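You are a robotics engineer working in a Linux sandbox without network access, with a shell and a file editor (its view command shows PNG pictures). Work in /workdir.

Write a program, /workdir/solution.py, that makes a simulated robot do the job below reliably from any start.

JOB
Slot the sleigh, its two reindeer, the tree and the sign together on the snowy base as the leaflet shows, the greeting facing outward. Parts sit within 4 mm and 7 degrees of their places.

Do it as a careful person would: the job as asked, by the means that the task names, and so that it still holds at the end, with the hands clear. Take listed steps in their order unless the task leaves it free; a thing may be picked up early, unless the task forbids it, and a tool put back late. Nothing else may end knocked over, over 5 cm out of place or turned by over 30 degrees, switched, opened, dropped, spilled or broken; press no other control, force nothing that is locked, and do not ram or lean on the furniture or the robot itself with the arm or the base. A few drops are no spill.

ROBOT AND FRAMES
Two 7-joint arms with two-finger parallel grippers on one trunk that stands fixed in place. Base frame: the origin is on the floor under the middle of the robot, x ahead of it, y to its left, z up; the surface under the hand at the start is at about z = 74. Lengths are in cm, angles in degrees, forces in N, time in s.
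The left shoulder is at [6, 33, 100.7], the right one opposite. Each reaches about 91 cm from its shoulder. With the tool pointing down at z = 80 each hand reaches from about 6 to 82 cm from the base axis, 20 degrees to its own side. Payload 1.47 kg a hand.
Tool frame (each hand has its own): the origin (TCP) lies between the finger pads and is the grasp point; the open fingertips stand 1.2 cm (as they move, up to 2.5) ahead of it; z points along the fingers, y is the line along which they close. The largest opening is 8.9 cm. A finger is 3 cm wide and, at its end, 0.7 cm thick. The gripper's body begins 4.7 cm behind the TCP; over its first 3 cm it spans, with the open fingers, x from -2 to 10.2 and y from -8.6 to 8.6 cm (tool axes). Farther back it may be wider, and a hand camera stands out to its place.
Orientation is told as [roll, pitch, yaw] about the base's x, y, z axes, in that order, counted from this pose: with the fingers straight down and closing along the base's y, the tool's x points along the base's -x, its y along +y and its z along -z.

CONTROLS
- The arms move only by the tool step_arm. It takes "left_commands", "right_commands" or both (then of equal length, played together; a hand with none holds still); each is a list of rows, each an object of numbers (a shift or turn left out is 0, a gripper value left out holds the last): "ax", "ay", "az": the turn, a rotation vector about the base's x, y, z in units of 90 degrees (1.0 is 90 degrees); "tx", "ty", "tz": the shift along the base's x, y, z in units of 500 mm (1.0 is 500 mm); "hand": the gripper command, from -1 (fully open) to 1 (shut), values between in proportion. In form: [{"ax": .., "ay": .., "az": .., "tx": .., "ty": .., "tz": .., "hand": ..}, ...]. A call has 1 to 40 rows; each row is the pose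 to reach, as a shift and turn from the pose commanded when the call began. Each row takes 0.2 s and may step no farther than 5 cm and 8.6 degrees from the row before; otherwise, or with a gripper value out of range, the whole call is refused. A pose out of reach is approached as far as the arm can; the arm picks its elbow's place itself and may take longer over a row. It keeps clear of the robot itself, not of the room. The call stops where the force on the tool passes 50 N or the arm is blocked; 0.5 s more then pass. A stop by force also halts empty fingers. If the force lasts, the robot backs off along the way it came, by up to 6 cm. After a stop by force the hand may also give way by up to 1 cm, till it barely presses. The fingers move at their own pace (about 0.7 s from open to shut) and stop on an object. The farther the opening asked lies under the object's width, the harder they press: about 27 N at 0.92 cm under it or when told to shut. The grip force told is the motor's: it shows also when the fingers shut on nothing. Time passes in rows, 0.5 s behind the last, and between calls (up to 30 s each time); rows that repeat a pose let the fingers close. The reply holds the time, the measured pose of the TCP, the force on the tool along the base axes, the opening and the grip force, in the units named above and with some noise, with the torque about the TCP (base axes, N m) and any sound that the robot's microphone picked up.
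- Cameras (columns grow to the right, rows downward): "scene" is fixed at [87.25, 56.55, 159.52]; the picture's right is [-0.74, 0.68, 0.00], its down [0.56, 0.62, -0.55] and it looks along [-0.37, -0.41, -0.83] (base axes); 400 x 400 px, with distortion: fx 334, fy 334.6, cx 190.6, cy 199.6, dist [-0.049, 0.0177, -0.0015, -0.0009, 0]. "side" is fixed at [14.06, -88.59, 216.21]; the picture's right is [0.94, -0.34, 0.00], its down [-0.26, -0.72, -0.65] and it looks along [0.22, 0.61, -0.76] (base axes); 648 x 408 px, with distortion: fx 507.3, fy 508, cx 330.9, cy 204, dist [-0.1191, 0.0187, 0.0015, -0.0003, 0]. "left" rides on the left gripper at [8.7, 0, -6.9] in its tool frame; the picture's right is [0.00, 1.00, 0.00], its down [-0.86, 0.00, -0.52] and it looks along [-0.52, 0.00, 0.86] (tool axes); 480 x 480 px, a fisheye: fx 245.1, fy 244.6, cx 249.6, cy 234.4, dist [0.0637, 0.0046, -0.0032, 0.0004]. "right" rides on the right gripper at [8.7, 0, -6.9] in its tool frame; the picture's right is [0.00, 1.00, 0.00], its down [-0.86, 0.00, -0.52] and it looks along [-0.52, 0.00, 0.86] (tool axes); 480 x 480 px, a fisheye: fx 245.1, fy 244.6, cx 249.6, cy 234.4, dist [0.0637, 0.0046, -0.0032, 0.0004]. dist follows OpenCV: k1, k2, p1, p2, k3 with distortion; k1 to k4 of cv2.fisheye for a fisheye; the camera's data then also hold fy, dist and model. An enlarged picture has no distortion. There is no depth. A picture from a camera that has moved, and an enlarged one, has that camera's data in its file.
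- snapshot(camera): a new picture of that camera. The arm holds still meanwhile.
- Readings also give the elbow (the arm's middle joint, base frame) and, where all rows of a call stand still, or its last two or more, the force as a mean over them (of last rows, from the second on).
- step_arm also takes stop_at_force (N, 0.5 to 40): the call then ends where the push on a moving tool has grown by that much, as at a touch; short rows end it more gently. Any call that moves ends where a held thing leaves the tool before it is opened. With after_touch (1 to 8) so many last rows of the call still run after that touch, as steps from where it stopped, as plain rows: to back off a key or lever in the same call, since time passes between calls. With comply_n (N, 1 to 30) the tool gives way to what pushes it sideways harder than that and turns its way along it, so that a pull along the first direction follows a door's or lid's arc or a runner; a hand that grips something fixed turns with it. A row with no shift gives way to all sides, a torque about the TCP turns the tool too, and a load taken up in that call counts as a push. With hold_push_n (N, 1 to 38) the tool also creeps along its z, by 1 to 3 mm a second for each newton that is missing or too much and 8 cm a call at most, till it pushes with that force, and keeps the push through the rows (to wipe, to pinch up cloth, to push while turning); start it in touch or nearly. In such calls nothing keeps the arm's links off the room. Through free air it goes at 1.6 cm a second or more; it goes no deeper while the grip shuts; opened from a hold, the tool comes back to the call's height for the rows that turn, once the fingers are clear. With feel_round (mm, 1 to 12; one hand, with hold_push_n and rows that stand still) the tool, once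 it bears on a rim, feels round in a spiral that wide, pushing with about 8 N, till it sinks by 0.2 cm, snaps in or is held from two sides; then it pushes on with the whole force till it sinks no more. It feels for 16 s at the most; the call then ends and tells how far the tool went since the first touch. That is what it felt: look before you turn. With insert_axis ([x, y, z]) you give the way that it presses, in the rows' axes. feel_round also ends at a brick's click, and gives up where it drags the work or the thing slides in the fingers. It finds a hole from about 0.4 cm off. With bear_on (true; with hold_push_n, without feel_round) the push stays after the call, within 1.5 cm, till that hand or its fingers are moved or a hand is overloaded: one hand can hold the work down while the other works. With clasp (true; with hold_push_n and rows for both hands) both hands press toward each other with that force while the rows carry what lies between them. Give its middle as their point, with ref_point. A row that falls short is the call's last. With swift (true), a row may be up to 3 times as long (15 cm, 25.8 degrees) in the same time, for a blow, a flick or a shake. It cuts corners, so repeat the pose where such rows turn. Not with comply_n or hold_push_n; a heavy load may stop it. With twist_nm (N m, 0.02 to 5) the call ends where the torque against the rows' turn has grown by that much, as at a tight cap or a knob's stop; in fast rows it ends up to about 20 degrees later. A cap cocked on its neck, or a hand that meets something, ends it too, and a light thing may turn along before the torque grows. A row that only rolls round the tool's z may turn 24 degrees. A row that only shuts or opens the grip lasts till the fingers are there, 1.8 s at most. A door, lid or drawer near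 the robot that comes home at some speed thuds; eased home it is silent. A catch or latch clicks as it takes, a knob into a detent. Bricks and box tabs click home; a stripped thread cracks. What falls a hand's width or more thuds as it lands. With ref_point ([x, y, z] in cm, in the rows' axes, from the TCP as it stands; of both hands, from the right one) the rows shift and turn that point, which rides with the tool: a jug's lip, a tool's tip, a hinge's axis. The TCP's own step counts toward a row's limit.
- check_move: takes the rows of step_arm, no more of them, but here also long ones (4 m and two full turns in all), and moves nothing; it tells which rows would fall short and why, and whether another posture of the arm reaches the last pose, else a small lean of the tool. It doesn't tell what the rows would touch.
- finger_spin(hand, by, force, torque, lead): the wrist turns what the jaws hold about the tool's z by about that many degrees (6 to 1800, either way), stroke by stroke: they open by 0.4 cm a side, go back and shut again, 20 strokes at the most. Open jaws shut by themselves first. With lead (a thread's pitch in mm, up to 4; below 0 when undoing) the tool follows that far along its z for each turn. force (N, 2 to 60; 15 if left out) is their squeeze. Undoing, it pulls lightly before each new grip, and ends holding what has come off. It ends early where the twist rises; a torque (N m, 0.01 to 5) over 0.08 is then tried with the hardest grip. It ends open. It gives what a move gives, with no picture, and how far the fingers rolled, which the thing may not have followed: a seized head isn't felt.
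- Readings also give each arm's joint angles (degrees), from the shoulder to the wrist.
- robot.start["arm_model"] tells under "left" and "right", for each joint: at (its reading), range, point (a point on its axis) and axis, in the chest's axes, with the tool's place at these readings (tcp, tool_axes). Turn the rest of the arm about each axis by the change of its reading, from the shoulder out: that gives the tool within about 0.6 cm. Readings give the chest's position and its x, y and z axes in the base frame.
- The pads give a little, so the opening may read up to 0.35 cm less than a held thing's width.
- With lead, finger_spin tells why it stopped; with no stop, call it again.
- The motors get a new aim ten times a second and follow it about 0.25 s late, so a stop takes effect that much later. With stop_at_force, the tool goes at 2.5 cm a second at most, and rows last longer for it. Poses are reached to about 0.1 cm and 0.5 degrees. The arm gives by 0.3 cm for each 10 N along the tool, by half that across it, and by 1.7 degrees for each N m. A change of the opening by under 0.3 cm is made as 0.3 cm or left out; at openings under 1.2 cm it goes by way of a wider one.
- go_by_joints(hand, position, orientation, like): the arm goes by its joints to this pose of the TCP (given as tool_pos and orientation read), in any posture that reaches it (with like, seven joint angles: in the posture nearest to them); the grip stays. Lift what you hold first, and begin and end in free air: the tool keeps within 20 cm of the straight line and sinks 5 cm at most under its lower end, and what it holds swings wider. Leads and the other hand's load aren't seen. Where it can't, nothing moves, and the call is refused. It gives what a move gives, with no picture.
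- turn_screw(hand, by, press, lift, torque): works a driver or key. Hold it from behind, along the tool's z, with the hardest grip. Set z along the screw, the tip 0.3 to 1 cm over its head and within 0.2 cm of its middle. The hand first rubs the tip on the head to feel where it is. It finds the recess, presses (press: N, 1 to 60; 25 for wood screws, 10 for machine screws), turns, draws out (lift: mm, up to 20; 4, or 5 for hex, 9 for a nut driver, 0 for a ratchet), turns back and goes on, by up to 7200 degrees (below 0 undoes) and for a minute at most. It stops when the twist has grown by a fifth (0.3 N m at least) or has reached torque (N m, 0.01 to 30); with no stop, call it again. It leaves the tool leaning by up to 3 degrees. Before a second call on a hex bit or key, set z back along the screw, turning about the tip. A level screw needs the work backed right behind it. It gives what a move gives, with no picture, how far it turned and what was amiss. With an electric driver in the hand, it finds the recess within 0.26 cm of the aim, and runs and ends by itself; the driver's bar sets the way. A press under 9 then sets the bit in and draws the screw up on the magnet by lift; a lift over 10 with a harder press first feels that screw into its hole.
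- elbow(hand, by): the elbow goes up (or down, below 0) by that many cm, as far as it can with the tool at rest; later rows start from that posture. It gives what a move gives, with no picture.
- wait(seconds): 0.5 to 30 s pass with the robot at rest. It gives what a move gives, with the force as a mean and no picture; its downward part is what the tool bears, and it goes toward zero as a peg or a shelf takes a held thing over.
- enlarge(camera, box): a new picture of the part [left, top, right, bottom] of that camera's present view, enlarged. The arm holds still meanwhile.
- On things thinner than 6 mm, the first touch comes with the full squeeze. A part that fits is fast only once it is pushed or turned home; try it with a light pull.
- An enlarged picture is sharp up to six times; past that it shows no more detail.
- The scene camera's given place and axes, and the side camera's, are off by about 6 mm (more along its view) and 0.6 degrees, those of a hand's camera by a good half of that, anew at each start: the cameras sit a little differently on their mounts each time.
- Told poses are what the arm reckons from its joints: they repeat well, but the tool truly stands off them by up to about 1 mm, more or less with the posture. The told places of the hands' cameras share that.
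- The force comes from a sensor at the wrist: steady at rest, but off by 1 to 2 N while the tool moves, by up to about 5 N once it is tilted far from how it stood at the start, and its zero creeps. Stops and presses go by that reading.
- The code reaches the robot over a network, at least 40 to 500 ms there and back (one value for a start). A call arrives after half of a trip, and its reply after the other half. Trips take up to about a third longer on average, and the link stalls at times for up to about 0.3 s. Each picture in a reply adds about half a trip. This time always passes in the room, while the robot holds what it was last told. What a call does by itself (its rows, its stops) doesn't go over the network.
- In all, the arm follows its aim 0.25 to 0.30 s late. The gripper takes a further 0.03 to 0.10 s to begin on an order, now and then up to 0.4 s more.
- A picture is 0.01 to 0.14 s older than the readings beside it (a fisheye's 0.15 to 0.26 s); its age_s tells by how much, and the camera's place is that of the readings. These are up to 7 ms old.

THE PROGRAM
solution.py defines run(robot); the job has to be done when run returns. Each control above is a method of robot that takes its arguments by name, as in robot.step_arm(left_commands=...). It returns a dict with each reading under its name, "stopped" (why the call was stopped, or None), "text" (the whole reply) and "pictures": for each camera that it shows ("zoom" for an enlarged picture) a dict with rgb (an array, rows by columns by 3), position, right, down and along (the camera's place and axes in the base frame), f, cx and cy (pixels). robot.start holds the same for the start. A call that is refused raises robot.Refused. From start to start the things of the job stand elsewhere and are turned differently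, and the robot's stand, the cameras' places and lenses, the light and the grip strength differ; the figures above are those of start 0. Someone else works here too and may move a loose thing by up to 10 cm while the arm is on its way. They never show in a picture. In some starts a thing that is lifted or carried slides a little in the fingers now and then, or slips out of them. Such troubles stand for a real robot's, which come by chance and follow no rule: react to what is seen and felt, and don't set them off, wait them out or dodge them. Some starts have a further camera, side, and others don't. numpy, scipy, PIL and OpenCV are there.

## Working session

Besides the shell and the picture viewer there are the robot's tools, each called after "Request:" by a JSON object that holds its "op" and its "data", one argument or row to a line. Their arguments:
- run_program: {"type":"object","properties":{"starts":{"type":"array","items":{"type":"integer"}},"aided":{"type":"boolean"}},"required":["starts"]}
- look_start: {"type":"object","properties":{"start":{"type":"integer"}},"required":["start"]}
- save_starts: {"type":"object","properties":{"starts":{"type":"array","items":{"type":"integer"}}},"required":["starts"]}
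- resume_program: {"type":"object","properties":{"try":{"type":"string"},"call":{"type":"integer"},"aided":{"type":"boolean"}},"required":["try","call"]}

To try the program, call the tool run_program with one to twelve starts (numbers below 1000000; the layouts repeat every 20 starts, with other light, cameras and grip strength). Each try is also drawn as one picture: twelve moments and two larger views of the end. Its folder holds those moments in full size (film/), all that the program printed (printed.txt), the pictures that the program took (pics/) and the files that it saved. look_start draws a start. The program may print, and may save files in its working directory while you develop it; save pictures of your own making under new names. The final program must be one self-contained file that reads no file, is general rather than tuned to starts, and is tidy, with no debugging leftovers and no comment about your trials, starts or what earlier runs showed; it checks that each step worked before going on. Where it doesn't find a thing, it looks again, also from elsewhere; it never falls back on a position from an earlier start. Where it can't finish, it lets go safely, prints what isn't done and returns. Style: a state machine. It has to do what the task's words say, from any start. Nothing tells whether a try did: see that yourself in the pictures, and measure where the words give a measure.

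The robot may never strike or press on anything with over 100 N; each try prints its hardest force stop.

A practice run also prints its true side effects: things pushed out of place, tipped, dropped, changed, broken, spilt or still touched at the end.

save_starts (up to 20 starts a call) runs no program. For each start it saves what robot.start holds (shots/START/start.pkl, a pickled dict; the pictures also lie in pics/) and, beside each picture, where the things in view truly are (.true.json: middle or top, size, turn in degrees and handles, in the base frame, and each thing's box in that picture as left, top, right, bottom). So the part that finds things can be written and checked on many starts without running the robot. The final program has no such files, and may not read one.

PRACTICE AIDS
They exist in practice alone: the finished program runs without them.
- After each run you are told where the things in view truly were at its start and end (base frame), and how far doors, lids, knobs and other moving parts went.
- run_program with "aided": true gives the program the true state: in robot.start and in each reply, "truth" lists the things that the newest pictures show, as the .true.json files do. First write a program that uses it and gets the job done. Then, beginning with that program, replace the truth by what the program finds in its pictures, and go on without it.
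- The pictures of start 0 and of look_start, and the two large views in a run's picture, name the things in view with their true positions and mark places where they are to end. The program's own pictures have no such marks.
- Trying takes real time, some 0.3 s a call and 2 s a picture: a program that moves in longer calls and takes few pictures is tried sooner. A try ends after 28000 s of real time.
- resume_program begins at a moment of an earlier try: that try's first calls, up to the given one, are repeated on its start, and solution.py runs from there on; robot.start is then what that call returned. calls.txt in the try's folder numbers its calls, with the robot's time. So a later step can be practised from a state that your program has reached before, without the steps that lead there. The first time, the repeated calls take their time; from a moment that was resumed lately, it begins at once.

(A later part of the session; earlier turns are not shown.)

```bash
cd /workdir; cat src/d_plan.py
```

```text
# ------------------------------------------------------------------ grasps

# grasp is the tool's pose in the part's frame; goal is None where the other hand has to take the part over.
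Plan = collections.namedtuple('Plan', 'arm width grasp goal')
MOST_TILT = 50


def opening_for(width):
    return round(float(width) + 1, 1)


def as_table(found):
    """Grasps given as (merit, width, pose of the fingertips), as three arrays with the tool either way round."""
    rows = [(merit, width, tip @ flat(0, 0, -tip_lead(width), yaw)) for merit, width, tip in found for yaw in (0, 180)]
    return tuple(np.array(column) for column in zip(*rows))


def pinches(solid, xs, ys, angles):
    """Grasps by the faces of a plate, with the fingertips at these places in its plane and turned by these angles."""
    pad = np.array(list(itertools.product(np.linspace(-1.4, 1.4, 15), [0], -np.linspace(.1, 3.7, 19))))
    for x, y, angle in itertools.product(xs, ys, angles):
        tip = flat(x, y, 0, angle) @ UPRIGHT
        touching = apply(tip, pad)[:, :2]
        touching = touching[solid.covers(touching)]
        if len(touching) >= 20:
            middle = touching.mean(0)
            radius = np.linalg.norm(touching - middle, axis=1).mean()
            yield radius * min(len(touching) / 80, 1) ** .5 - .1 * abs(middle[0]) - .05 * abs(x), PLY, tip


def spans_across(solid):
    """Where pads hold a plate by its edges without turning it: merit, width, pose, and whether both edges are straight."""
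    outline = np.vstack([np.linspace(a, b, int(np.linalg.norm(b - a) / .05) + 2)
                         for a, b in zip(solid.loops[0], np.roll(solid.loops[0], 1, 0))])
    inside = solid.grid(.1)[:, :2]
    middle = inside[solid.covers(inside)].mean(0)
    for angle in range(0, 180, 3):
        across = flat(*middle, 0, angle)
        x, y = ((outline - middle) @ across[:2, :2]).T
        for place in .35 * np.arange(np.ceil(x.min() / .35), x.max() / .35):
            aside = abs(x - place)
            low, high = y[aside < 1.5].min(), y[aside < 1.5].max()
            one, two = (x[(aside < 1.15) & touching] - place for touching in (y < low + .05, y > high - .05))
            if not (len(one) and len(two) and 1.2 < high - low < 7.85):
                continue
            lever = min(one.max() - two.min(), two.max() - one.min())
            slope = max(y[aside < 1.9].max() - high, low - y[aside < 1.9].min()) / .4
            if lever > -.04 * (high - low) and slope < .3:
                off_middle = max(one.min(), two.min(), -one.max(), -two.max(), 0)
                merit = .35 * min(lever, 2) - 2 * slope - .3 * off_middle - .1 * abs(place) - .04 * (high - low - 2)
                straight = all(np.histogram(side, 4, (-.6, .6))[0].all() for side in (one, two))
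                yield merit, high - low, across @ flat(place, (low + high) / 2), straight


def edge_grasps(solid):
    """Grasps across a plate by its edges, from either face; on straight edges also with a corner of the pads."""
    for merit, width, span, straight in spans_across(solid):
        for face, pitch, depth in itertools.product((0, 180), (0, -20, 20, -35, 35) if straight else (0,), (.2, .45)):
            corner = flat(np.sign(pitch) * (PAD_WIDTH / 2 - .3), 0, -.3 * abs(np.tan(np.radians(pitch))))
            tip = span @ pose(turn=(0, face, 0)) @ flat(0, 0, depth) @ pose(turn=(0, pitch, 0)) @ corner
            yield merit + .6 * depth - .01 * abs(pitch), width, tip


@functools.lru_cache(maxsize=None)
def fitting_grasps(kind):
    """The grasps from above in which a part can be slotted in, as merits, widths and poses."""
    if kind == 'seat':
        return as_table([(1 + depth - .02 * abs(tilt), 5.6, pose((0, 0, -depth + .027 * abs(tilt)), (tilt, 0, 0))
                          @ flat(0, 0, 0, 90) @ DOWN) for depth in (.5, .2) for tilt in (0, -15, 15)])
    solid = Solid(OUTLINES[kind], 0, PLY, 'brown', 'burnt')
    heights = np.arange(max(1, solid.hi[1] - {'wall': 7.2, 'leg': 2.9}.get(kind, 3.8)), solid.hi[1], .1)
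    return as_table([(merit - .015 * abs(angle), width, UPRIGHT @ tip) for angle in (0, -15, 15, -28, 28)
                     for merit, width, tip in pinches(solid, np.arange(-2.4, 2.5, .3), heights, [angle])])


@functools.lru_cache(maxsize=None)
def fetching_grasps(kind):
    """All the grasps in which a part that lies anyhow can be picked up, as merits, widths and poses."""
    solid = Solid(OUTLINES[kind], -PLY / 2, PLY / 2, 'brown', 'burnt')
    xs, ys = (np.arange(solid.lo[k], solid.hi[k], .7) for k in (0, 1))
    frame = np.eye(4) if kind == 'seat' else UPRIGHT
    found = itertools.chain(edge_grasps(solid), pinches(solid, xs, ys, range(0, 360, 20)))
    return as_table([(merit, width, frame @ tip) for merit, width, tip in found])


# ------------------------------------------------------------------ planning


def clearance(T, width, points):
    """The least distance from the gripper, at pose T, to these points; the pads may come nearest."""
    middles, halves = hand_extents(round(float(width), 1))
    points = apply(inv(T), points)
    points = points[(abs(points - [3, 0, -10]) < [9, 9.5, 13.5]).all(1)]
    if not len(points):
        return 10.
    gaps = (abs(points[:, None] - middles) - halves).max(2).min(0)
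    gaps[2:] -= .1
    return gaps.min()


def headroom(rig, T, width):
    """The least height of the gripper over the table, the base and the racks."""
    points = apply(T, hand_points(round(float(width), 1)))
    points = points[points[:, 2] < TABLE_Z + 3]
    return (points[:, 2] - rig.ground(points, .15)).min() if len(points) else 1.


def way_out(T):
    """The most upward direction in which the pads slide off what lies between them."""
    return unit(UP - T[2, 1] * T[:3, 1])


def has_room(rig, T, width, points, margin=.19):
    """Whether the open hand comes down to T past these points and can close to this width there."""
    opening, lowest = opening_for(width), margin - .07 if width == PLY else -.08
    return (all(clearance(shifted(T, way_out(T) * back), opening, points) >= margin for back in (0, .8, 2, 4, 7))
            and min(headroom(rig, T, opening), headroom(rig, T, width)) >= lowest)


def near(points, spot, radius):
    return points[np.linalg.norm(points[:, :2] - spot[:2], axis=1) < radius]


def can_place(rig, part, width, grasp, goal, margin=.19):
    T = rig.base.pose @ goal @ grasp
    return has_room(rig, T, width, near(rig.obstacles(part), T[:3, 3], 16), margin)


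def placing_strain(rig, arm, part, grasps, goal):
    hovers = raised(rig.base.pose @ goal @ grasps, part.travel + 1)
    return arm.strain(hovers) + np.minimum(2 * np.maximum(1.2 - arm.slack(hovers), 0), 2)


def picking_strain(arm, part, grasps):
    """A cost for picking the part up in each of these grasps: infinite where the arm cannot, high where it has missed."""
    picks = part.pose @ grasps
    able = (tilt_of(picks) < MOST_TILT) & ((arm.slack(picks) > .5) | part.shelved)
    costs = arm.strain(raised(picks, 1)) + np.maximum(tilt_of(picks) - 30, 0) / 50
    for missed in part.missed:
        alike = (abs(grasps[:, :3, 1] @ missed[:3, 1]) > .95) & (grasps[:, :3, 2] @ missed[:3, 2] > .9)
        costs += alike * np.maximum(.6 - .2 * np.linalg.norm((grasps - missed)[:, :3, 3], axis=1), 0)
    return np.where(able, costs, np.inf)


def best_first(worths, least):
    """The (key, index, worth) of all entries over the least worth in this dict of arrays, from the best down."""
    entries = [(key, k, worth[k]) for key, worth in worths.items() for k in np.flatnonzero(worth > least)]
    return sorted(entries, key=lambda entry: -entry[2])


def plan_direct(rig, part):
    """The best plan in which one hand picks the part up and slots it in, or None."""
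    merits, widths, grasps = fitting_grasps(part.name)
    points, worths = near(rig.obstacles(), part.centre, 24), {}
    for arm in [rig.arms[part.rack.side]] if part.shelved else rig.arms.values():
        for which, goal in enumerate(part.goals):
            rolling = abs(arm.roll_at(part.pose @ grasps) - arm.roll_at(rig.base.pose @ goal @ grasps)) / 2000
            worths[arm, which] = (merits - rolling - picking_strain(arm, part, grasps)
                                  - placing_strain(rig, arm, part, grasps, goal))
    for (arm, which), k, _ in best_first(worths, -30):
        goal = part.goals[which]
        if has_room(rig, part.pose @ grasps[k], widths[k], points) and can_place(rig, part, widths[k], grasps[k], goal):
            return Plan(arm, widths[k], grasps[k], goal)
    return None


def hands_clear(one, one_width, two, two_width, margin=.4):
    """Whether two hands, at these poses, keep apart while they open and close on these widths."""
    return all(clearance(T, opening_for(width), apply(other, hand_points(round(float(gap), 1)))) > margin
               for T, width, other, other_width in ((one, one_width, two, two_width), (two, two_width, one, one_width))
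               for gap in (other_width, opening_for(other_width)))


def meeting_place(rig, giver, part, held, grasp):
    """The cost and the pose of the part at which two hands, in these grasps, best meet in the air."""
    down = unit(held[:3, 2] + grasp[:3, 2] + .001 * grasp[:3, 0])
    left = unit(grasp[:3, 2] - held[:3, 2]) * giver.sign
    level = np.eye(4)
    level[:3, :3] = [np.cross(down, left), left, -down]
    level[:3, :3] = Rotation.from_matrix(level[:3, :3]).as_matrix()
    level = level @ pose(-part.middle)
    points = np.vstack([part.rim, apply(held, hand_points(FULL_OPENING)), apply(grasp, hand_points(FULL_OPENING))])
    between = (rig.base.pose[1, 3] + rig.racks[giver.side].pose[1, 3]) / 2
    top, options, costs = max(rig.obstacles(part)[:, 2].max(), TABLE_Z + 8), [], []
    for roll, pitch, yaw in itertools.product((0, -20, 20), (0, -25, 25), (0, -25, 25, -50, 50)):
        T = flat(0, 0, 0, yaw) @ pose(turn=(roll, pitch, 0)) @ level
        height = top + 3 - apply(T, points)[:, 2].min()
        for x, y in itertools.product((42, 50), (0, 8, 16, 24)):
            options.append(flat(x, between - giver.sign * y, height) @ T)
            costs.append((abs(roll) + abs(pitch) + abs(yaw) + y) / 150)
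    options, costs = np.array(options), np.array(costs)
    for arm, T in ((giver, options @ held), (giver.other, options @ grasp)):
        costs += arm.strain(T) + np.maximum(6 - arm.slack(T), 0) / 2 + np.maximum(tilt_of(T) - 65, 0) / 25
    return costs.min(), options[costs.argmin()]


def plan_meeting(rig, giver, part, held, width):
    """How the other hand takes over a part in this grasp: the worth, its plan and the part's pose; or None."""
    taker, best, tried = giver.other, None, 0
    merits, widths, grasps = (column[::1 + 2 * (len(column) // 1200)] for column in fitting_grasps(part.name))
    worths = {which: merits - placing_strain(rig, taker, part, grasps, goal) for which, goal in enumerate(part.goals)}
    for which, k, worth in best_first(worths, -8):
        if tried == 12 or (best is not None and worth < best[0] + .2):
            break
        plan = Plan(taker, widths[k], grasps[k], part.goals[which])
        if (hands_clear(held, width, plan.grasp, plan.width) and can_place(rig, part, *plan[1:])
                and clearance(plan.grasp, opening_for(plan.width), part.surface) > .19):
            cost, T = meeting_place(rig, giver, part, held, plan.grasp)
            tried += 1
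            if cost < 4 and (best is None or worth - cost > best[0]):
                best = (worth - cost, plan, T)
    return best


def ways_to_fetch(rig, part, least=-3, most=None):
    """The worths and plans, all unlike and from the best down, by which a hand can pick the part up anyhow."""
    merits, widths, grasps = fetching_grasps(part.name)
    points, found = near(rig.obstacles(), part.centre, 24), []
    worths = {arm: merits - picking_strain(arm, part, grasps) for arm in rig.arms.values()}
    for arm, k, worth in best_first(worths, least)[:most]:
        if any(arm is plan.arm and abs(grasps[k] - plan.grasp)[:3].max() < .45 for plan in found):
            continue
        if has_room(rig, part.pose @ grasps[k], widths[k], points):
            found.append(Plan(arm, widths[k], grasps[k], None))
            yield worth, found[-1]


def plan_relay(rig, part):
    """The best plan to pick the part up anyhow, if possible so that the other hand can take it over; or None."""
    if part.name == 'seat' and part.pose[2, 2] > 0:
        part.local = part.local @ OVER
    options = []
    for worth, plan in itertools.islice(ways_to_fetch(rig, part), 24):
        if sum(total > 1.5 * worth for total, _ in options) > 1:
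            break
        meeting = plan_meeting(rig, plan.arm, part, plan.grasp, plan.width)
        options.append((1.5 * worth + (-5 if meeting is None else meeting[0]), plan))
    return max(options, key=lambda option: option[0])[1] if options else None


def roominess(rig, arm, part, spots):
    """How much room the part has round each of these spots of the table, and how easily the arm reaches it there."""
    taken = np.vstack([apply(body.pose, body.rim[::2]) for body in rig.scene if body is not part])
    gaps = cKDTree(taken[:, :2]).query(spots[:, :2])[0]
    slack = arm.slack(np.array([tool_at((x, y, TABLE_Z + 4), 0) for x, y, _ in spots]))
    awkward = np.maximum(abs(slack - 22) - 16, 0) + np.maximum(rig.edge + 14 - spots[:, 0], 0) / 2
    return np.minimum(gaps, 11) * (rig.ground(spots) == TABLE_Z) - awkward - abs(slack - 22) / 50


def free_spot(rig, arm):
    """The point of the table, between the racks, where the arm best lays down what it holds."""
    ys = [rack.pose[1, 3] for rack in rig.racks.values()]
    spots = np.array(list(itertools.product(np.arange(rig.edge + 9, 62, 2), np.arange(min(ys), max(ys), 2), [TABLE_Z])))
    return spots[roominess(rig, arm, arm.held, spots).argmax()]


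# ------------------------------------------------------------------ pushing a part into the open


def resting(rig, part, T):
    """The pose in which a part that lies about flat at T rests on what is under it."""
    points, normal = apply(T, part.surface), T[:3, :3] @ part.normal
    under = points[(points - apply(T, part.middle)) @ normal * normal[2] < 0]
    rows = np.c_[under[:, :2] - under[:, :2].mean(0), np.ones(len(under))]
    plane = linprog([0, 0, 1], -rows, -rig.ground(under, -.15), bounds=(None, None)).x
    if abs(normal[2]) < .8 or plane is None:
        return T
    turn = np.degrees(np.cross(normal * np.sign(normal[2]), unit(np.r_[-plane[:2], 1])))
    return pose(np.r_[under[:, :2].mean(0), plane[2]], turn) @ pose(-under.mean(0)) @ T


def pushing_pose(rig, arm, part, way, yaw):
    """The pose at which the shut fingers stand just behind the part, to push it this way; or None."""
    points = apply(part.pose, part.surface)
    lane = points[abs((points - part.centre) @ np.cross(UP, way)) < 1]
    rear = lane[lane @ way < (lane @ way).min() + .5]
    T = arm.leaned(tool_at(rear.mean(0) - 2.5 * way + 4 * UP, yaw))
    tips = apply(T, hand_points(0))
    T = shifted(T, np.r_[rear.mean(0)[:2], rear[:, 2].min() - .2] - tips[tips[:, 2] < tips[:, 2].min() + .3].mean(0))
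    for back in np.arange(1, 4, .3):
        start = shifted(T, -back * way)
        start = raised(start, max(.05 - headroom(rig, start, 0), 0))
        if clearance(start, 0, points) > .4:
            return start if clearance(shifted(start, 1.5 * way), 0, points) < -.15 and arm.strain(start) < 3 else None
    return None


def free_run(rig, part, T, way):
    """How far the shut fingers, from T, can push the part this way before either meets something."""
    others, points = near(rig.obstacles(part), part.centre, 40), apply(part.pose, part.surface[::2])
    tree = cKDTree(np.vstack([others, [0, 0, 0]]))
    if any(clearance(shifted(T, way_out(T) * back), 0, others) < .3 for back in (0, 2, 4, 7)):
        return 0
    gap, slope = min(tree.query(points)[0].min() - .05, .3), np.linalg.norm(part.pose[:2, :3] @ part.normal)
    step = max((rig.ground(points) - points[:, 2]).max(), 0) + .15 + 2 * min(slope, .45)
    for run in np.arange(.5, 14, .5):
        hand, moved = shifted(T, run * way), points + max(run - .5, 0) * way
        if (clearance(hand, 0, others) < .3 or not 0 < headroom(rig, hand, 0) < headroom(rig, T, 0) + .3
                or tree.query(moved)[0].min() < gap or (rig.ground(moved) - moved[:, 2]).max() > step):
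            break
    return run - .5


def plan_push(rig, part):
    """The arm, its starting pose and its shift, by which the part is best pushed to where it can be taken; or None."""
    parent, local, start, options = part.parent, part.local, part.pose, []
    ys = [rack.pose[1, 3] for rack in rig.racks.values()]
    for heading in range(0, 360, 15):
        way, pushes = flat(0, 0, 0, heading)[:3, 0], []
        for arm, spin in itertools.product(rig.arms.values(), (0, 90, 180, 270)):
            T = pushing_pose(rig, arm, part, way, heading + spin)
            if T is not None and tilt_of(T) < 40:
                run = free_run(rig, part, T, way)
                pushes.append((run - arm.strain(T) - tilt_of(T) / 10 + spin % 180 / 90, run, arm, T))
        _, run, arm, T = max(pushes, key=lambda push: push[0], default=(0, 0, None, None))
        for length in {min(run, length) for length in (3, 6, 9, 13) if run > 1.5}:
            part.attach(None, resting(rig, part, shifted(start, (length - .5) * way)))
            x, y, _ = part.centre
            if x > rig.edge + 7 and (min(ys) < y < max(ys) or abs(y) < abs(apply(start, part.middle)[1])):
                worths = [worth + 1.5 for worth, _ in itertools.islice(ways_to_fetch(rig, part, -1.5, 120), 3)]
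                room_there = max(roominess(rig, hand, part, part.centre[None])[0] for hand in rig.arms.values())
                options.append((sum(worths) + room_there / 3 - length / 10 - tilt_of(T) / 40, arm, T, length * way))
            part.attach(parent, local)
    return max(options, key=lambda option: option[0])[1:] if options else None


# ------------------------------------------------------------------ sliding things into reach


def overreach(slab_pose, places):
    """By how much the farthest of these points of a slab, each given with its arm, is out of easy reach."""
    return max(2 - min(arm.slack(tool_at(apply(slab_pose, point), 0)) for arm, point in places), 0)


def between(start, end, count):
    """Flat poses from start to end, evenly spaced."""
    shift, turn = difference(end, start)
    return [pose(start[:3, 3] + a * shift, (0, 0, yaw_of(start) + a * turn[2])) for a in np.linspace(0, 1, count)]


def room(rig, slab, T):
    """The gaps from the base or a rack, at pose T, to the other two, to loose parts and to the table's near edge."""
    corners = oblong(0, 0, *slab.size[:2])
    rim = np.vstack([np.linspace(a, b, 40) for a, b in zip(corners, np.roll(corners, 1, 0))])
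    rim = apply(T, np.c_[rim, np.zeros(len(rim))])
    pairs = [(other.pose, other.size, rim) for other in rig.slabs if other is not slab]
    pairs += [(T, slab.size, apply(part.pose, part.rim)) for part in rig.group(None)[1:] if part.local is not None]
    gaps = [(abs(apply(inv(P), points)[:, :2]) - np.array(size[:2]) / 2).max(1).min() for P, size, points in pairs]
    return np.r_[gaps, rim[:, 0].min() - rig.edge]


def way_is_free(rig, slab, target):
    least = np.minimum(room(rig, slab, slab.pose) - .1, 2)
    return all((room(rig, slab, T) >= least).all() for T in between(slab.pose, target, 9)[::-1])


def base_target(rig, places):
    """The nearest pose to which the base can slide so that these places are within easy reach."""
    start, options = rig.base.pose, []
    for x, y, yaw in itertools.product(np.arange(-18, 3, 1.5), np.arange(-12, 13, 1.5), range(-28, 29, 7)):
        T = flat(x, y) @ start @ flat(0, 0, 0, yaw)
        options.append((8 * overreach(flat(.8, 0) @ T, places) + np.hypot(x, y) + .35 * abs(yaw), T))
    return next(T for _, T in sorted(options, key=lambda option: option[0]) if way_is_free(rig, rig.base, T))


def handle_width(slab):
    return PLY if slab.name == 'base' else 2 * RAIL_SPAN


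def handles(rig, slab):
    """Grasps to slide a rack by its rails or the base by a part, as (that body, tool in the slab's frame)."""
    if slab is not rig.base:
        return [(slab, flat(x, y, tip_lead(2 * RAIL_SPAN) + .15, yaw) @ DOWN)
                for x, y, yaw in itertools.product(np.arange(-6, 6.1, .5), RACK_ROWS[slab.side], (0, 180))]
    firm = [part for part in rig.group(slab)[1:] if part.name != 'seat' and part.misfit(slab)[1] < 1]
    return [(part, part.local @ grasp) for part in firm
            for merit, _, grasp in zip(*fitting_grasps(part.name)) if merit > .5 and tilt_of(grasp) < 1]


def plan_slide(rig, slab, target):
    """The arm, the body and the grasp, low and near the middle, by which to slide the base or a rack to the target."""
    found, worths, opening = handles(rig, slab), {}, opening_for(handle_width(slab))
    grasps = np.array([grasp for _, grasp in found]).reshape(-1, 4, 4)
    levers = np.linalg.norm(grasps[:, :3, 3] @ slab.pose[:3, :3].T * [.3, 1, 1.5], axis=1)
    for arm in rig.arms.values():
        ends = np.array([slab.pose @ grasps, target @ grasps])
        costs = levers + (5 * arm.strain(ends) + 4 * np.maximum(2 - arm.slack(ends), 0) - arm.slack(ends) / 20).sum(0)
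        worths[arm] = np.where((np.ptp(arm.roll_at(ends), axis=0) < 150) & (arm.slack(ends[0]) > 0), -costs, -np.inf)
    points = near(rig.obstacles(), slab.pose[:3, 3], 35)
    for arm, k, _ in best_first(worths, -np.inf):
        T = slab.pose @ grasps[k]
        if (all(clearance(raised(T, up), opening, points) >= .25 for up in (0, .8, 2, 4, 7))
                and headroom(rig, T, opening) > .1):
            return (arm, *found[k])
    raise Trouble('no room to take hold of the ' + slab.name)
```

```bash
cd /workdir; cat src/e_find.py
```

```text
# ------------------------------------------------------------------ finding things

LOOKOUTS = ((52, 40, 106, -90), (42, 22, 108, -30), (60, 24, 102, -70), (36, 44, 102, -50))


def aimed_at(target, yaw, distance, tilt=(0, 0)):
    """The tool's pose from which its camera has the target in full view, ahead of the fingers."""
    T = tool_at((0, 0, 0), yaw, tilt)
    T[:3, 3] = target - apply(T @ CAMERA_MOUNT, distance * np.array([0, -.17, .985]))
    return T


def hover_over(arm, target, roll, distance, lean=0, opening=None):
    """Takes the camera over the target, with the last joint at about this roll and the wrist leaned back."""
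    away = target - arm.shoulder
    yaw = np.degrees(np.arctan2(away[1], away[0])) + arm.sign * (roll - 180)
    T = aimed_at(target, yaw, distance, lean * unit(np.cross(away, UP))[:2])
    arm.travel(at_height(T, max(T[2, 3], arm.clear_height(T) - 1)), opening)


def refit(rig, slab, views, focus):
    """Fits the base or a rack to the views, with its parts or else bare. Keeps the old pose where they disagree."""
    before, needed = slab.local, slice(0 if slab is rig.base else 1, 2)
    for targets, span in itertools.product((rig.group(slab), [slab]), (.6, 2)):
        place = slider(slab, (0, 1, 2, 5), apply(inv(slab.pose), focus))
        match = fit(views, targets, rig.scene, place, (1, 1, .08, 3), (span, span, 0, 1 + span))
        agrees = match.share() > .6 and match.support[needed].min() > .55 and match.support[0] > .3
        if match.count() > 60 and agrees and match.spread[needed].max() < .08:
            return True
        slab.local = before
    return False


def search(rig, slab, views, near_to=None):
    """Searches wide views for the base or a rack. Returns whether it was found."""
    table, group = TableMap(views, TABLE_Z + slab.size[2]), rig.group(slab)
    before, best = slab.local, (.55, None)
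    for candidate in slab_candidates(table, slab, 4, near_to):
        view = min(views, key=lambda view: np.linalg.norm(view.camera[:3, 3] - candidate[:3, 3]))
        slab.local = candidate
        match = fit([view], group if near_to is None else [slab], group, slider(slab, (0, 1, 5)), (1, 1, 3), (.8, .8, 3))
        score = (match.share() + match.support[:2].min()) / 2
        if match.count() > 150 and score > best[0]:
            best = (score, slab.local)
    slab.local = before if best[1] is None else best[1]
    return best[1] is not None


def find_again(rig, arm, slab):
    """Finds the base or a rack that is no longer where it was, from one place after another."""
    last = slab.pose
    for roll, near_to in ((None, last), (90, last), (-90, last), (20, None)):
        if roll is None:
            arm.travel(at_height(arm.pose, max(arm.clear_height(arm.pose), 97)))
        else:
            hover_over(arm, last[:3, 3], roll, 30)
        if search(rig, slab, [arm.snapshot()], near_to):
            return
    raise Trouble('the ' + slab.name + ' is not to be seen')


def sight(rig, arm, slab, focus):
    """Looks at a point of the base or a rack from where the arm is. Returns the view if the slab is there."""
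    view = arm.look(focus)
    return view if refit(rig, slab, [view], focus) else None


def calibrate(rig, arm):
    """Finds how the arm's camera truly sits on its mount, from the base seen in several postures."""
    base, views, sightings = rig.base, [], []
    marks = np.c_[np.vstack(SLOTS), np.zeros(4 * len(SLOTS))]
    arm.other.park()
    for roll, lean, distance in ((115, 0, 20), (60, 22, 26), (0, 0, 20), (-60, 22, 26), (-115, 0, 20)):
        focus = apply(base.pose, (-2.5, 0, 0))
        hover_over(arm, focus, roll, distance, lean)
        view = arm.look(focus)
        place = slider(base, range(6), (-2.5, 0, 0))
        match = fit([view], rig.group(base), rig.scene, place, (1, 1, .4, 1, 1, 3), (2, 2, 0, 0, 0, 3))
        pixels = view.pixels(apply(base.pose, marks))
        level = flat(*base.pose[:2, 3], TABLE_Z + BASE_SIZE[2], yaw_of(base.pose))
        place(np.zeros(6))
        if match.count() < 100 or match.support[:2].min() < .55:
            return False
        base.local = level
        views.append(view)
        sightings.append((view.contains(pixels), pixels))

    def placer():
        move_base, mount = slider(base, (0, 1, 2, 5)), arm.mount_error

        def place(x):
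            move_base(x[6:])
            arm.mount_error = mount @ twist(x[:6])
        return place

    def misfit(x):
        place(x)
        errors = [(view.pixels(apply(base.pose, marks)) - pixels)[inside].ravel()
                  for view, (inside, pixels) in zip(views, sightings)]
        return np.concatenate(errors + [4 * x / priors])

    before, place, priors = arm.mount_error, placer(), np.array([.4, .4, .4, .6, .6, .6, 2, 2, .04, 3])
    if np.abs(misfit(least_squares(misfit, np.zeros(10)).x)[:-10]).mean() > 3:
        arm.mount_error = before
        return False
    fit(views, rig.group(base), rig.scene, placer(), priors / 8, reach=6)
    return True


# ------------------------------------------------------------------ watching from the side


def watch(watcher, target, across):
    """Posts an arm where its camera sees the other hand work at the target, about along this closing line."""
    options = []
    for yaw, distance, spin in itertools.product(range(0, 360, 10), (43, 50), (0, -30, 30)):
        heading = flat(0, 0, 0, yaw)[:3, 0]
        T = aimed_at(target, yaw, distance, 34 * np.cross(heading, UP)[:2])
        T = pose(target, spin * unit(target - (T @ CAMERA_MOUNT)[:3, 3])) @ pose(-target) @ T
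        askew = min(angle_between(heading, across), angle_between(heading, -across))
        gap = gap_to_line(apply(T, [[0, 0, 0], [0, 0, -WRIST_BACK]]), watcher.other.shoulder, target)
        crossed = np.cross(target - watcher.other.shoulder, T[:3, 3] - target)[2] * watcher.sign < 0
        cost = (watcher.strain(T) + max(4 - watcher.slack(T), 0) + (askew / 50) ** 4 + max(21 - gap, 0) / 3 + 20 * crossed
                + distance / 40 + abs(spin) / 100 + np.linalg.norm(T[:3, 3] - watcher.pose[:3, 3]) / 100)
        options.append((cost, T))
    T = min(options, key=lambda option: option[0])[1]
    shift, turn = difference(T, watcher.pose)
    if np.linalg.norm(shift) > 3 or np.linalg.norm(turn) > 5:
        watcher.travel(T)


def side_view(rig, watcher, focus, size=150):
    """A picture whose camera is set right by what it shows of the base, or None if that does not agree."""
    view = watcher.look(focus, size)
    told = view.told

    def place(x):
        view.told = told @ twist(x)

    match = fit([view], rig.group(rig.base), rig.scene, place, (.1, .1, .1, .4, .4, .3), (0, 0, 0, .8, .8, 0))
    return view if match.count() > 60 and match.share() > .55 else None


def fit_slip(rig, arm, view):
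    """Finds how the held part has slid between the pads. Returns by how far, or None if it is not seen."""
    part, before = arm.held, arm.held.local
    for spans in ((.8, 1.2, 8), (2.2, 2.8, 20)):
        match = fit([view], [part], rig.scene, slider(part, (0, 2, 4), part.middle, arm.pose), (1, 1, 8), spans)
        slight = (abs(match.x) < 2 * match.spread + [.12, .08, 1.2]).all()
        if match.count() > 30 and match.support.min() > .5 and (slight or match.share() > .65):
            if slight:
                at_joint = (part.local - before)[0] @ [0, 0, part.depth / 2, 1]
                part.local = flat(at_joint / (1 + (match.spread[0] / .025) ** 2), 0) @ before
            return abs(apply(part.local, part.rim) - apply(before, part.rim)).max()
        part.local = before
    return None


def fit_load(rig, arm, views):
    """Finds just how a part that was picked up anyhow sits in the hand. Returns whether it is seen."""
    part, before = arm.held, arm.held.local
    for spans in ((.5, 0, .5, 0, 5, 5), (1.8, 0, 1, 0, 15, 9)):
        fit(views, [part], rig.scene, slider(part, range(6), part.middle, arm.pose), (.8, .3, .5, 4, 9, 7), spans)
        match = fit(views, [part], rig.scene, slider(part, range(6), part.middle, arm.pose), (.3, .2, .3, 3, 5, 3))
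        if match.count() > 60 and match.share() > .65:
            return True
        part.local = before
    return False


def sits_right(rig, part, views, if_hidden=False):
    """Whether the views show the part in its place on the base."""
    for spans in (None, (.6, 0, .8, 0, 0, 0)):
        match = fit(views, [part], rig.scene, slider(part, range(6), part.middle), (.15, .15, .3, 3, 3, 2), spans)
        home, part.local = part.is_home(rig.base), part.goal
        if match.count() < 40:
            return if_hidden
        if match.share() > .6:
            return home
    return False


def knocked_off(rig, views):
    """The parts on the base that the views plainly show to be out of their places."""
    match = fit(views, rig.group(rig.base), rig.scene, slider(rig.base, (0, 1)), (.01, .01))
    mounted = [part for part in rig.group(rig.base)[1:] if part.local is part.goal]
    return [part for part in mounted
            if match.count(part) > 80 and match.share(part) < .3 and not sits_right(rig, part, views, True)]


def faces_wrong_way(rig, view, sign):
    """Whether the view shows the dark line of letters on what is taken for the sign's back, or none on its front."""
    side = np.sign(apply(inv(sign.pose), view.camera[:3, 3])[1])
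    points = np.array([[(x, side * PLY / 2, z) for x in np.linspace(-3.5, 3.5, 57)] for z in (1.15, 1.7, 1.9, 2.5)])
    pixels, bodies = view.pixels(apply(sign.pose, points)), rig.scene + view.hands
    clear = (view.cast(pixels.reshape(-1, 2), bodies)[2] == bodies.index(sign)).reshape(4, -1).all(0)
    if clear.sum() < 8:
        return False
    light = view.sample(pixels)[:, clear, 0].mean(1)
    return (light[1:3].mean() < .92 * light[[0, 3]].mean()) != (side < 0)


# ------------------------------------------------------------------ looking for lost parts


def settle(rig, part):
    """Lays a part that is seen lying onto what bears it, and makes that its parent."""
    T = resting(rig, part, part.pose)
    if abs(apply(T, part.rim) - apply(part.pose, part.rim)).max() < .45:
        part.local = T
    bearers = [slab for slab in rig.slabs if slab.heights(part.centre[None])[0] > TABLE_Z]
    part.attach(bearers[0] if bearers else None)


def locate(rig, part, views):
    """Searches the views for a lost part, however it stands or lies. Returns whether it was found."""
    silhouettes, found = [Silhouette(view, part, rig.scene) for view in views], []
    starts = [(T, None) for _, T in likely_poses(part, silhouettes, 6)]
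    starts += [(T, (2, 0, 1, 0, 10, 0)) for T in (part.rack.pose @ part.home, rig.base.pose @ part.goal)]
    stencil = Stencil(part)
    for T, spans in starts:
        part.local = T
        match = fit(views, [part], rig.scene, slider(part, range(6), part.middle), (.4, .3, .4, 6, 6, 6), spans, 5)
        filled = stencil.score(silhouettes, part.pose[None, :3, :3], apply(part.pose, stencil.middle)[None])[0]
        if match.count() > 80 and filled > 0 and match.share() + min(filled, 2) / 10 > .75:
            found.append((match.share() + filled / 4, part.pose))
    part.local = max(found, key=lambda option: option[0])[1] if found else None
    if part.local is None:
        return False
    if part.name == 'seat' and part.local[2, 2] < 0:
        part.local = part.local @ OVER
    if part.name not in ('wall', 'body') and part.local[:3, 0] @ part.last_pose[:3, 0] < 0:
        part.local = part.local @ flat(0, 0, 0, 180)
    settle(rig, part)
    return True


def look_round(rig, spot):
    """Views of this spot from four sides; the base and the racks in them are found anew."""
    spot = np.r_[max(spot[0], rig.edge + 4), spot[1], TABLE_Z + 2]
    slacks = {arm: arm.slack(tool_at(spot + 17 * UP, 0)) for arm in rig.arms.values()}
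    arm, views = max(slacks, key=lambda arm: slacks[arm] if slacks[arm] < 45 else 45 - slacks[arm]), []
    arm.other.park()
    for roll in (110, 35, -35, -110):
        hover_over(arm, spot, roll, 26, opening=FULL_OPENING)
        views.append(arm.look(spot, 330))
    for slab in rig.slabs:
        if len(near(apply(slab.pose, slab.rim), spot, 9)) and not refit(rig, slab, views, spot):
            search(rig, slab, views, slab.pose)
    return views
```

```bash
cd /workdir; sed -n 1,300p src/f_job.py
```

```text
# ------------------------------------------------------------------ the job

PATIENCE, RECOVERIES, FAILURES = 20, 7, 3
HOME_GAP = 0.08


def descent(T, height, aside=(0, 0), fade=1., gentle=()):
    """Rows down to T from this height; they are short near the gentle heights, where a touch may come.

    They keep to one side of T by the given shift, which fades out below the given height.
    """
    poses = []
    while True:
        poses.append(flat(*np.multiply(aside, np.clip(height / fade, 0, 1)), height) @ T)
        if height <= 0:
            return poses[:1] + poses + [T, T]
        height = max(height - (.15 if any(-.3 < height - h < .45 for h in gentle) else .4), 0)


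def beside(arm, T, distance):
    """The pose shifted along its closing line, toward the shoulder."""
    return shifted(T, T[:3, 1] * distance * np.sign(T[:3, 1] @ (arm.shoulder - T[:3, 3])))


def backed_off(T, distance):
    return T @ flat(0, 0, -distance)


def lower_onto(arm, T, top):
    """Goes over T and comes down on it, gently from where the fingertips pass this height, unless that is blocked."""
    height, way = max(top + arm.hang([T]) + 1 - T[2, 3], 1), way_out(T)
    above = shifted(T, way * height / way[2])
    over = at_height(above, max(arm.pose[2, 3], above[2, 3]))
    arm.must(arm.follow(arm.line(arm.pose, over) + arm.line(over, above, pace=2.5)))
    while True:
        stopped = arm.follow(descent(T, height, way[:2] * height / way[2], height), stop_at_force=5)
        left = arm.pose[2, 3] - T[2, 3]
        if not stopped or left < .15:
            return
        if left > height - .4:
            raise Trouble(stopped)
        height = left


def touch_down(arm, T):
    """Goes on down from T until the fingertips touch."""
    arm.follow([raised(T, -depth) for depth in np.linspace(.05, .6, 12)], stop_at_force=2.5)


def withdraw(arm, opening):
    """Opens the fingers, draws them off, and steps aside for a look."""
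    arm.held = None
    arm.grip(opening)
    start = arm.aim
    way = way_out(start)
    up = shifted(start, way * max(arm.clear_height(start) - start[2, 3], 2) / way[2])
    arm.must(arm.follow(arm.line(start, up, pace=2) + arm.line(up, at_height(beside(arm, up, 7), up[2, 3]))))


def set_free(arm):
    """Takes an empty hand that is down among things up out of them."""
    if arm.held is None and arm.pose[2, 3] < arm.clear_height(arm.pose) - 1:
        withdraw(arm, min(arm.rounded_width + 1.5, FULL_OPENING))


def closes_on(arm, width):
    """Closes the fingers firmly on this width. Returns whether they stopped on something there."""
    arm.grip(max(width - 1.1, 0))
    return abs(arm.width - width + .05) < .13 if width == PLY else abs(arm.width - width + .15) < .5


def take_hold(rig, arm, slab, grasp):
    """Closes the fingers on the base's part or the rack's rails. Returns False if the slab is no longer there."""
    T = slab.pose @ grasp
    arm.other.park()
    arm.travel(at_height(beside(arm, T, 4.5), arm.clear_height(T)), opening_for(handle_width(slab)))
    if not sight(rig, arm, slab, apply(slab.pose, grasp[:3, 3] * [1, 1, 0])):
        find_again(rig, arm, slab)
        return False
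    top = near(rig.obstacles(), T[:3, 3], 3)[:, 2].max(initial=slab.pose[2, 3] + RAIL_HEIGHT)
    lower_onto(arm, slab.pose @ grasp, top)
    if not closes_on(arm, handle_width(slab)):
        raise Trouble('the fingers found no hold on the ' + slab.name)
    return True


def drag(arm, slab, target):
    """Slides the base or a rack, which the hand holds, over the table to the target."""
    start, grasp = slab.pose, inv(slab.pose) @ arm.aim
    shift, turn = difference(target, start)
    path = between(start, target, int(np.linalg.norm(shift) / .45 + abs(turn[2]) / 1.5) + 2)
    try:
        arm.follow([T @ grasp for T in path + path[-1:]], stop_at_force=20)
    finally:
        moved = arm.pose @ inv(grasp)
        slab.local = flat(*moved[:2, 3], start[2, 3], yaw_of(moved))
        slab.drawn += start[0, 3] - moved[0, 3]


def shift_rack(rig, rack, distance):
    """Slides a rack away from the robot by this distance, and finds where it then stands."""
    arm, _, grasp = plan_slide(rig, rack, flat(distance, 0) @ rack.pose)
    if take_hold(rig, arm, rack, grasp):
        drag(arm, rack, flat(distance, 0) @ rack.pose)
        withdraw(arm, opening_for(handle_width(rack)))
        if not sight(rig, arm, rack, apply(rack.pose, grasp[:3, 3] * [1, 1, 0])):
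            find_again(rig, arm, rack)


class Job:
    """The state machine. Each state is a method that returns the next state, or None at the end."""

    def __init__(self, robot):
        self.rig = Rig(robot)
        self.todo, self.failed = list(self.rig.parts), []
        self.uncalibrated = list(self.rig.arms.values())
        self.visits = collections.Counter()
        self.part = self.plan = self.sighted = self.meeting = None
        self.lean, self.catches, self.inspections = (0, 0), 0, 0

    def run(self):
        state = self.stretch
        while state is not None:
            self.visits[state, self.part] += 1
            patient = self.tries(state) <= (RECOVERIES if state == self.recover else PATIENCE)
            try:
                state = state() if patient else self.give_up()
            except Dropped as trouble:
                print('Trouble:', trouble)
                state = self.choose
            except Trouble as trouble:
                print('Trouble:', trouble)
                state = self.recover
        left = self.failed + self.todo
        print('Not done: ' + ', '.join(part.name for part in left) if left else 'All parts are in place.')

    @property
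    def arm(self):
        return self.plan.arm

    @property
    def holder(self):
        return next((arm for arm in self.rig.arms.values() if arm.held is not None), None)

    @property
    def seated(self):
        """The tool's pose when the held part is home."""
        return self.rig.base.pose @ self.plan.goal @ inv(self.part.local)

    def tries(self, state):
        return self.visits[state, self.part]

    def places(self):
        """The points over the base that are still to be reached, each with its arm; the next one comes first."""
        arms = {part: self.rig.arms[part.rack.side] for part in [self.part] + self.todo}
        arms[self.part] = self.arm.other if self.plan.goal is None else self.arm
        return [(arm, apply(part.goal, part.top) + (part.travel + 1) * UP) for part, arm in arms.items()]

    def base_is_far(self):
        """Whether sliding the base helps: for all places once it has a first part to hold it by, later at need."""
        base, places, plan = self.rig.base, self.places(), self.plan
        mounted = len(self.rig.parts) - len(self.todo + self.failed)
        if mounted == 0 or self.tries(self.draw_base) >= 3:
            return False
        if mounted > 1 and plan.goal is not None:
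            if plan.arm.slack(raised(base.pose @ plan.goal @ plan.grasp, self.part.travel + 1)) > 1:
                return False
        urgent = places if mounted == 1 else places[:1]
        excess = overreach(base.pose, urgent)
        return excess > 1 and overreach(base_target(self.rig, places), urgent) + 1 < excess

    def rack_excess(self):
        """By how much the rack that bears the next part stands too far off."""
        part, rack = self.part, self.part.parent
        if rack not in self.rig.racks.values() or self.tries(self.draw_rack) > 3:
            return 0
        point = apply(part.local, part.top - 2 * UP) if part.shelved else apply(part.local, part.middle) + 2 * UP
        return overreach(rack.pose, [(self.rig.arms[rack.side], point)])

    def redo(self, parts):
        """Puts parts that have left their places back at the head of the list."""
        for part in parts:
            part.lose()
        self.todo = [part for part in parts if part not in self.todo] + self.todo

    def post_watcher(self):
        seated = self.rig.base.pose @ self.plan.goal @ self.plan.grasp
        watch(self.arm.other, seated[:3, 3], seated[:3, 1])

    # -- getting ready

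    def stretch(self):
        """Brings both arms into an easy posture."""
        for arm in self.rig.arms.values():
            arm.unwind()
        return self.choose

    def choose(self):
        """Decides what comes next; parts are taken in the leaflet's order."""
        if any(slab.local is None for slab in self.rig.slabs):
            return self.survey
        if self.uncalibrated:
            return self.calibrate
        ready = [part for part in self.todo if not set(part.mates) & set(self.todo + self.failed)]
        if not ready:
            self.part = None
            return self.inspect if self.inspections < 3 else self.restore
        self.part = part = ready[0]
        if not part.shelved and self.sighted is not part:
            return self.seek
        if self.rack_excess() > .5:
            return self.draw_rack
        self.plan = plan_direct(self.rig, part) or plan_relay(self.rig, part)
        if self.plan is None:
            return self.nudge
        return self.draw_base if self.base_is_far() else self.approach

    def survey(self):
        """Finds the base and both racks, and the table's near edge."""
        rig, views = self.rig, []
        for lookout in LOOKOUTS:
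            for arm in rig.arms.values():
                arm.travel(arm.on_own_side(*lookout))
            views += [arm.snapshot() for arm in rig.arms.values()]
            missing = [slab for slab in rig.slabs if slab.local is None and not search(rig, slab, views[-2:])]
            if not missing:
                rig.edge = table_edge(TableMap(views, TABLE_Z, xs=(10, 45))) or rig.edge
                return self.choose
        raise Trouble('the ' + missing[0].name + ' is not to be seen')

    def calibrate(self):
        """Finds how one hand's camera sits on its mount."""
        arm = self.uncalibrated[-1]
        if calibrate(self.rig, arm):
            self.uncalibrated.pop()
        else:
            find_again(self.rig, arm, self.rig.base)
        return self.choose

    def draw_base(self):
        """Slides the base to where the arms reach the places on it, by a part that is then checked like a new one."""
        rig, base = self.rig, self.rig.base
        target, self.sighted = base_target(rig, self.places()), None
        arm, part, grasp = plan_slide(rig, base, target)
        if not take_hold(rig, arm, base, grasp):
            return self.choose
        self.part, self.plan = part, Plan(arm, PLY, inv(part.local) @ grasp, part.goal)
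        self.todo.insert(0, part)
        self.lean, self.catches = (0, 0), 0
        arm.take(part, self.plan.grasp)
        drag(arm, base, target)
        self.post_watcher()
        return self.gauge if sight(rig, arm, base, apply(base.pose, part.goal[:3, 3])) else self.lift

    def draw_rack(self):
        """Slides a rack nearer until the arm reaches the next part."""
        self.sighted = None
        shift_rack(self.rig, self.part.parent, -self.rack_excess() - .5)
        return self.choose

    # -- slotting one part in

    def approach(self):
        """Goes over the part and finds just where it stands in its rack."""
        rig, arm, part = self.rig, self.arm, self.part
        pick = part.pose @ self.plan.grasp
        arm.travel(at_height(beside(arm, pick, 4.5), arm.clear_height(pick)), opening_for(self.plan.width))
        if not part.shelved:
            return self.grip
        if self.plan.goal is not None:
            self.post_watcher()
        view = sight(rig, arm, part.rack, part.centre)
        if view is None:
            find_again(rig, arm, part.rack)
            return self.choose
        if fit([view], [part], rig.scene, slider(part, (0, 1)), (.5, .1), (1.5, 0)).share() > .55:
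            return self.grip
        part.lose()
        return self.choose

    def grip(self):
        """Takes the part and lifts it off."""
        rig, arm, part, self.sighted = self.rig, self.arm, self.part, None
        pick, shelved, part.shelved = part.pose @ self.plan.grasp, part.shelved, False
        around = apply(part.pose, part.rim) if shelved else near(rig.obstacles(), pick[:3, 3], 12)
        part.missed.append(self.plan.grasp)
        lower_onto(arm, pick, around[:, 2].max())
        if self.plan.width != PLY and headroom(rig, pick, self.plan.width) < .1:
            touch_down(arm, pick)
        if not closes_on(arm, self.plan.width):
            raise Trouble('the fingers did not close on the ' + part.name)
        slotted = part.is_slotted(rig.base)
        arm.take(part, self.plan.grasp)
        if slotted and self.plan.goal is not None:
            self.plan = self.plan._replace(goal=min(part.goals, key=lambda goal: abs(rig.base.pose @ goal - part.pose).sum()))
            self.post_watcher()
            return self.insert
        arm.must(arm.move(shifted(pick, 1.5 * way_out(pick)), pace=.5))
        part.missed.pop()
        return self.carry
```

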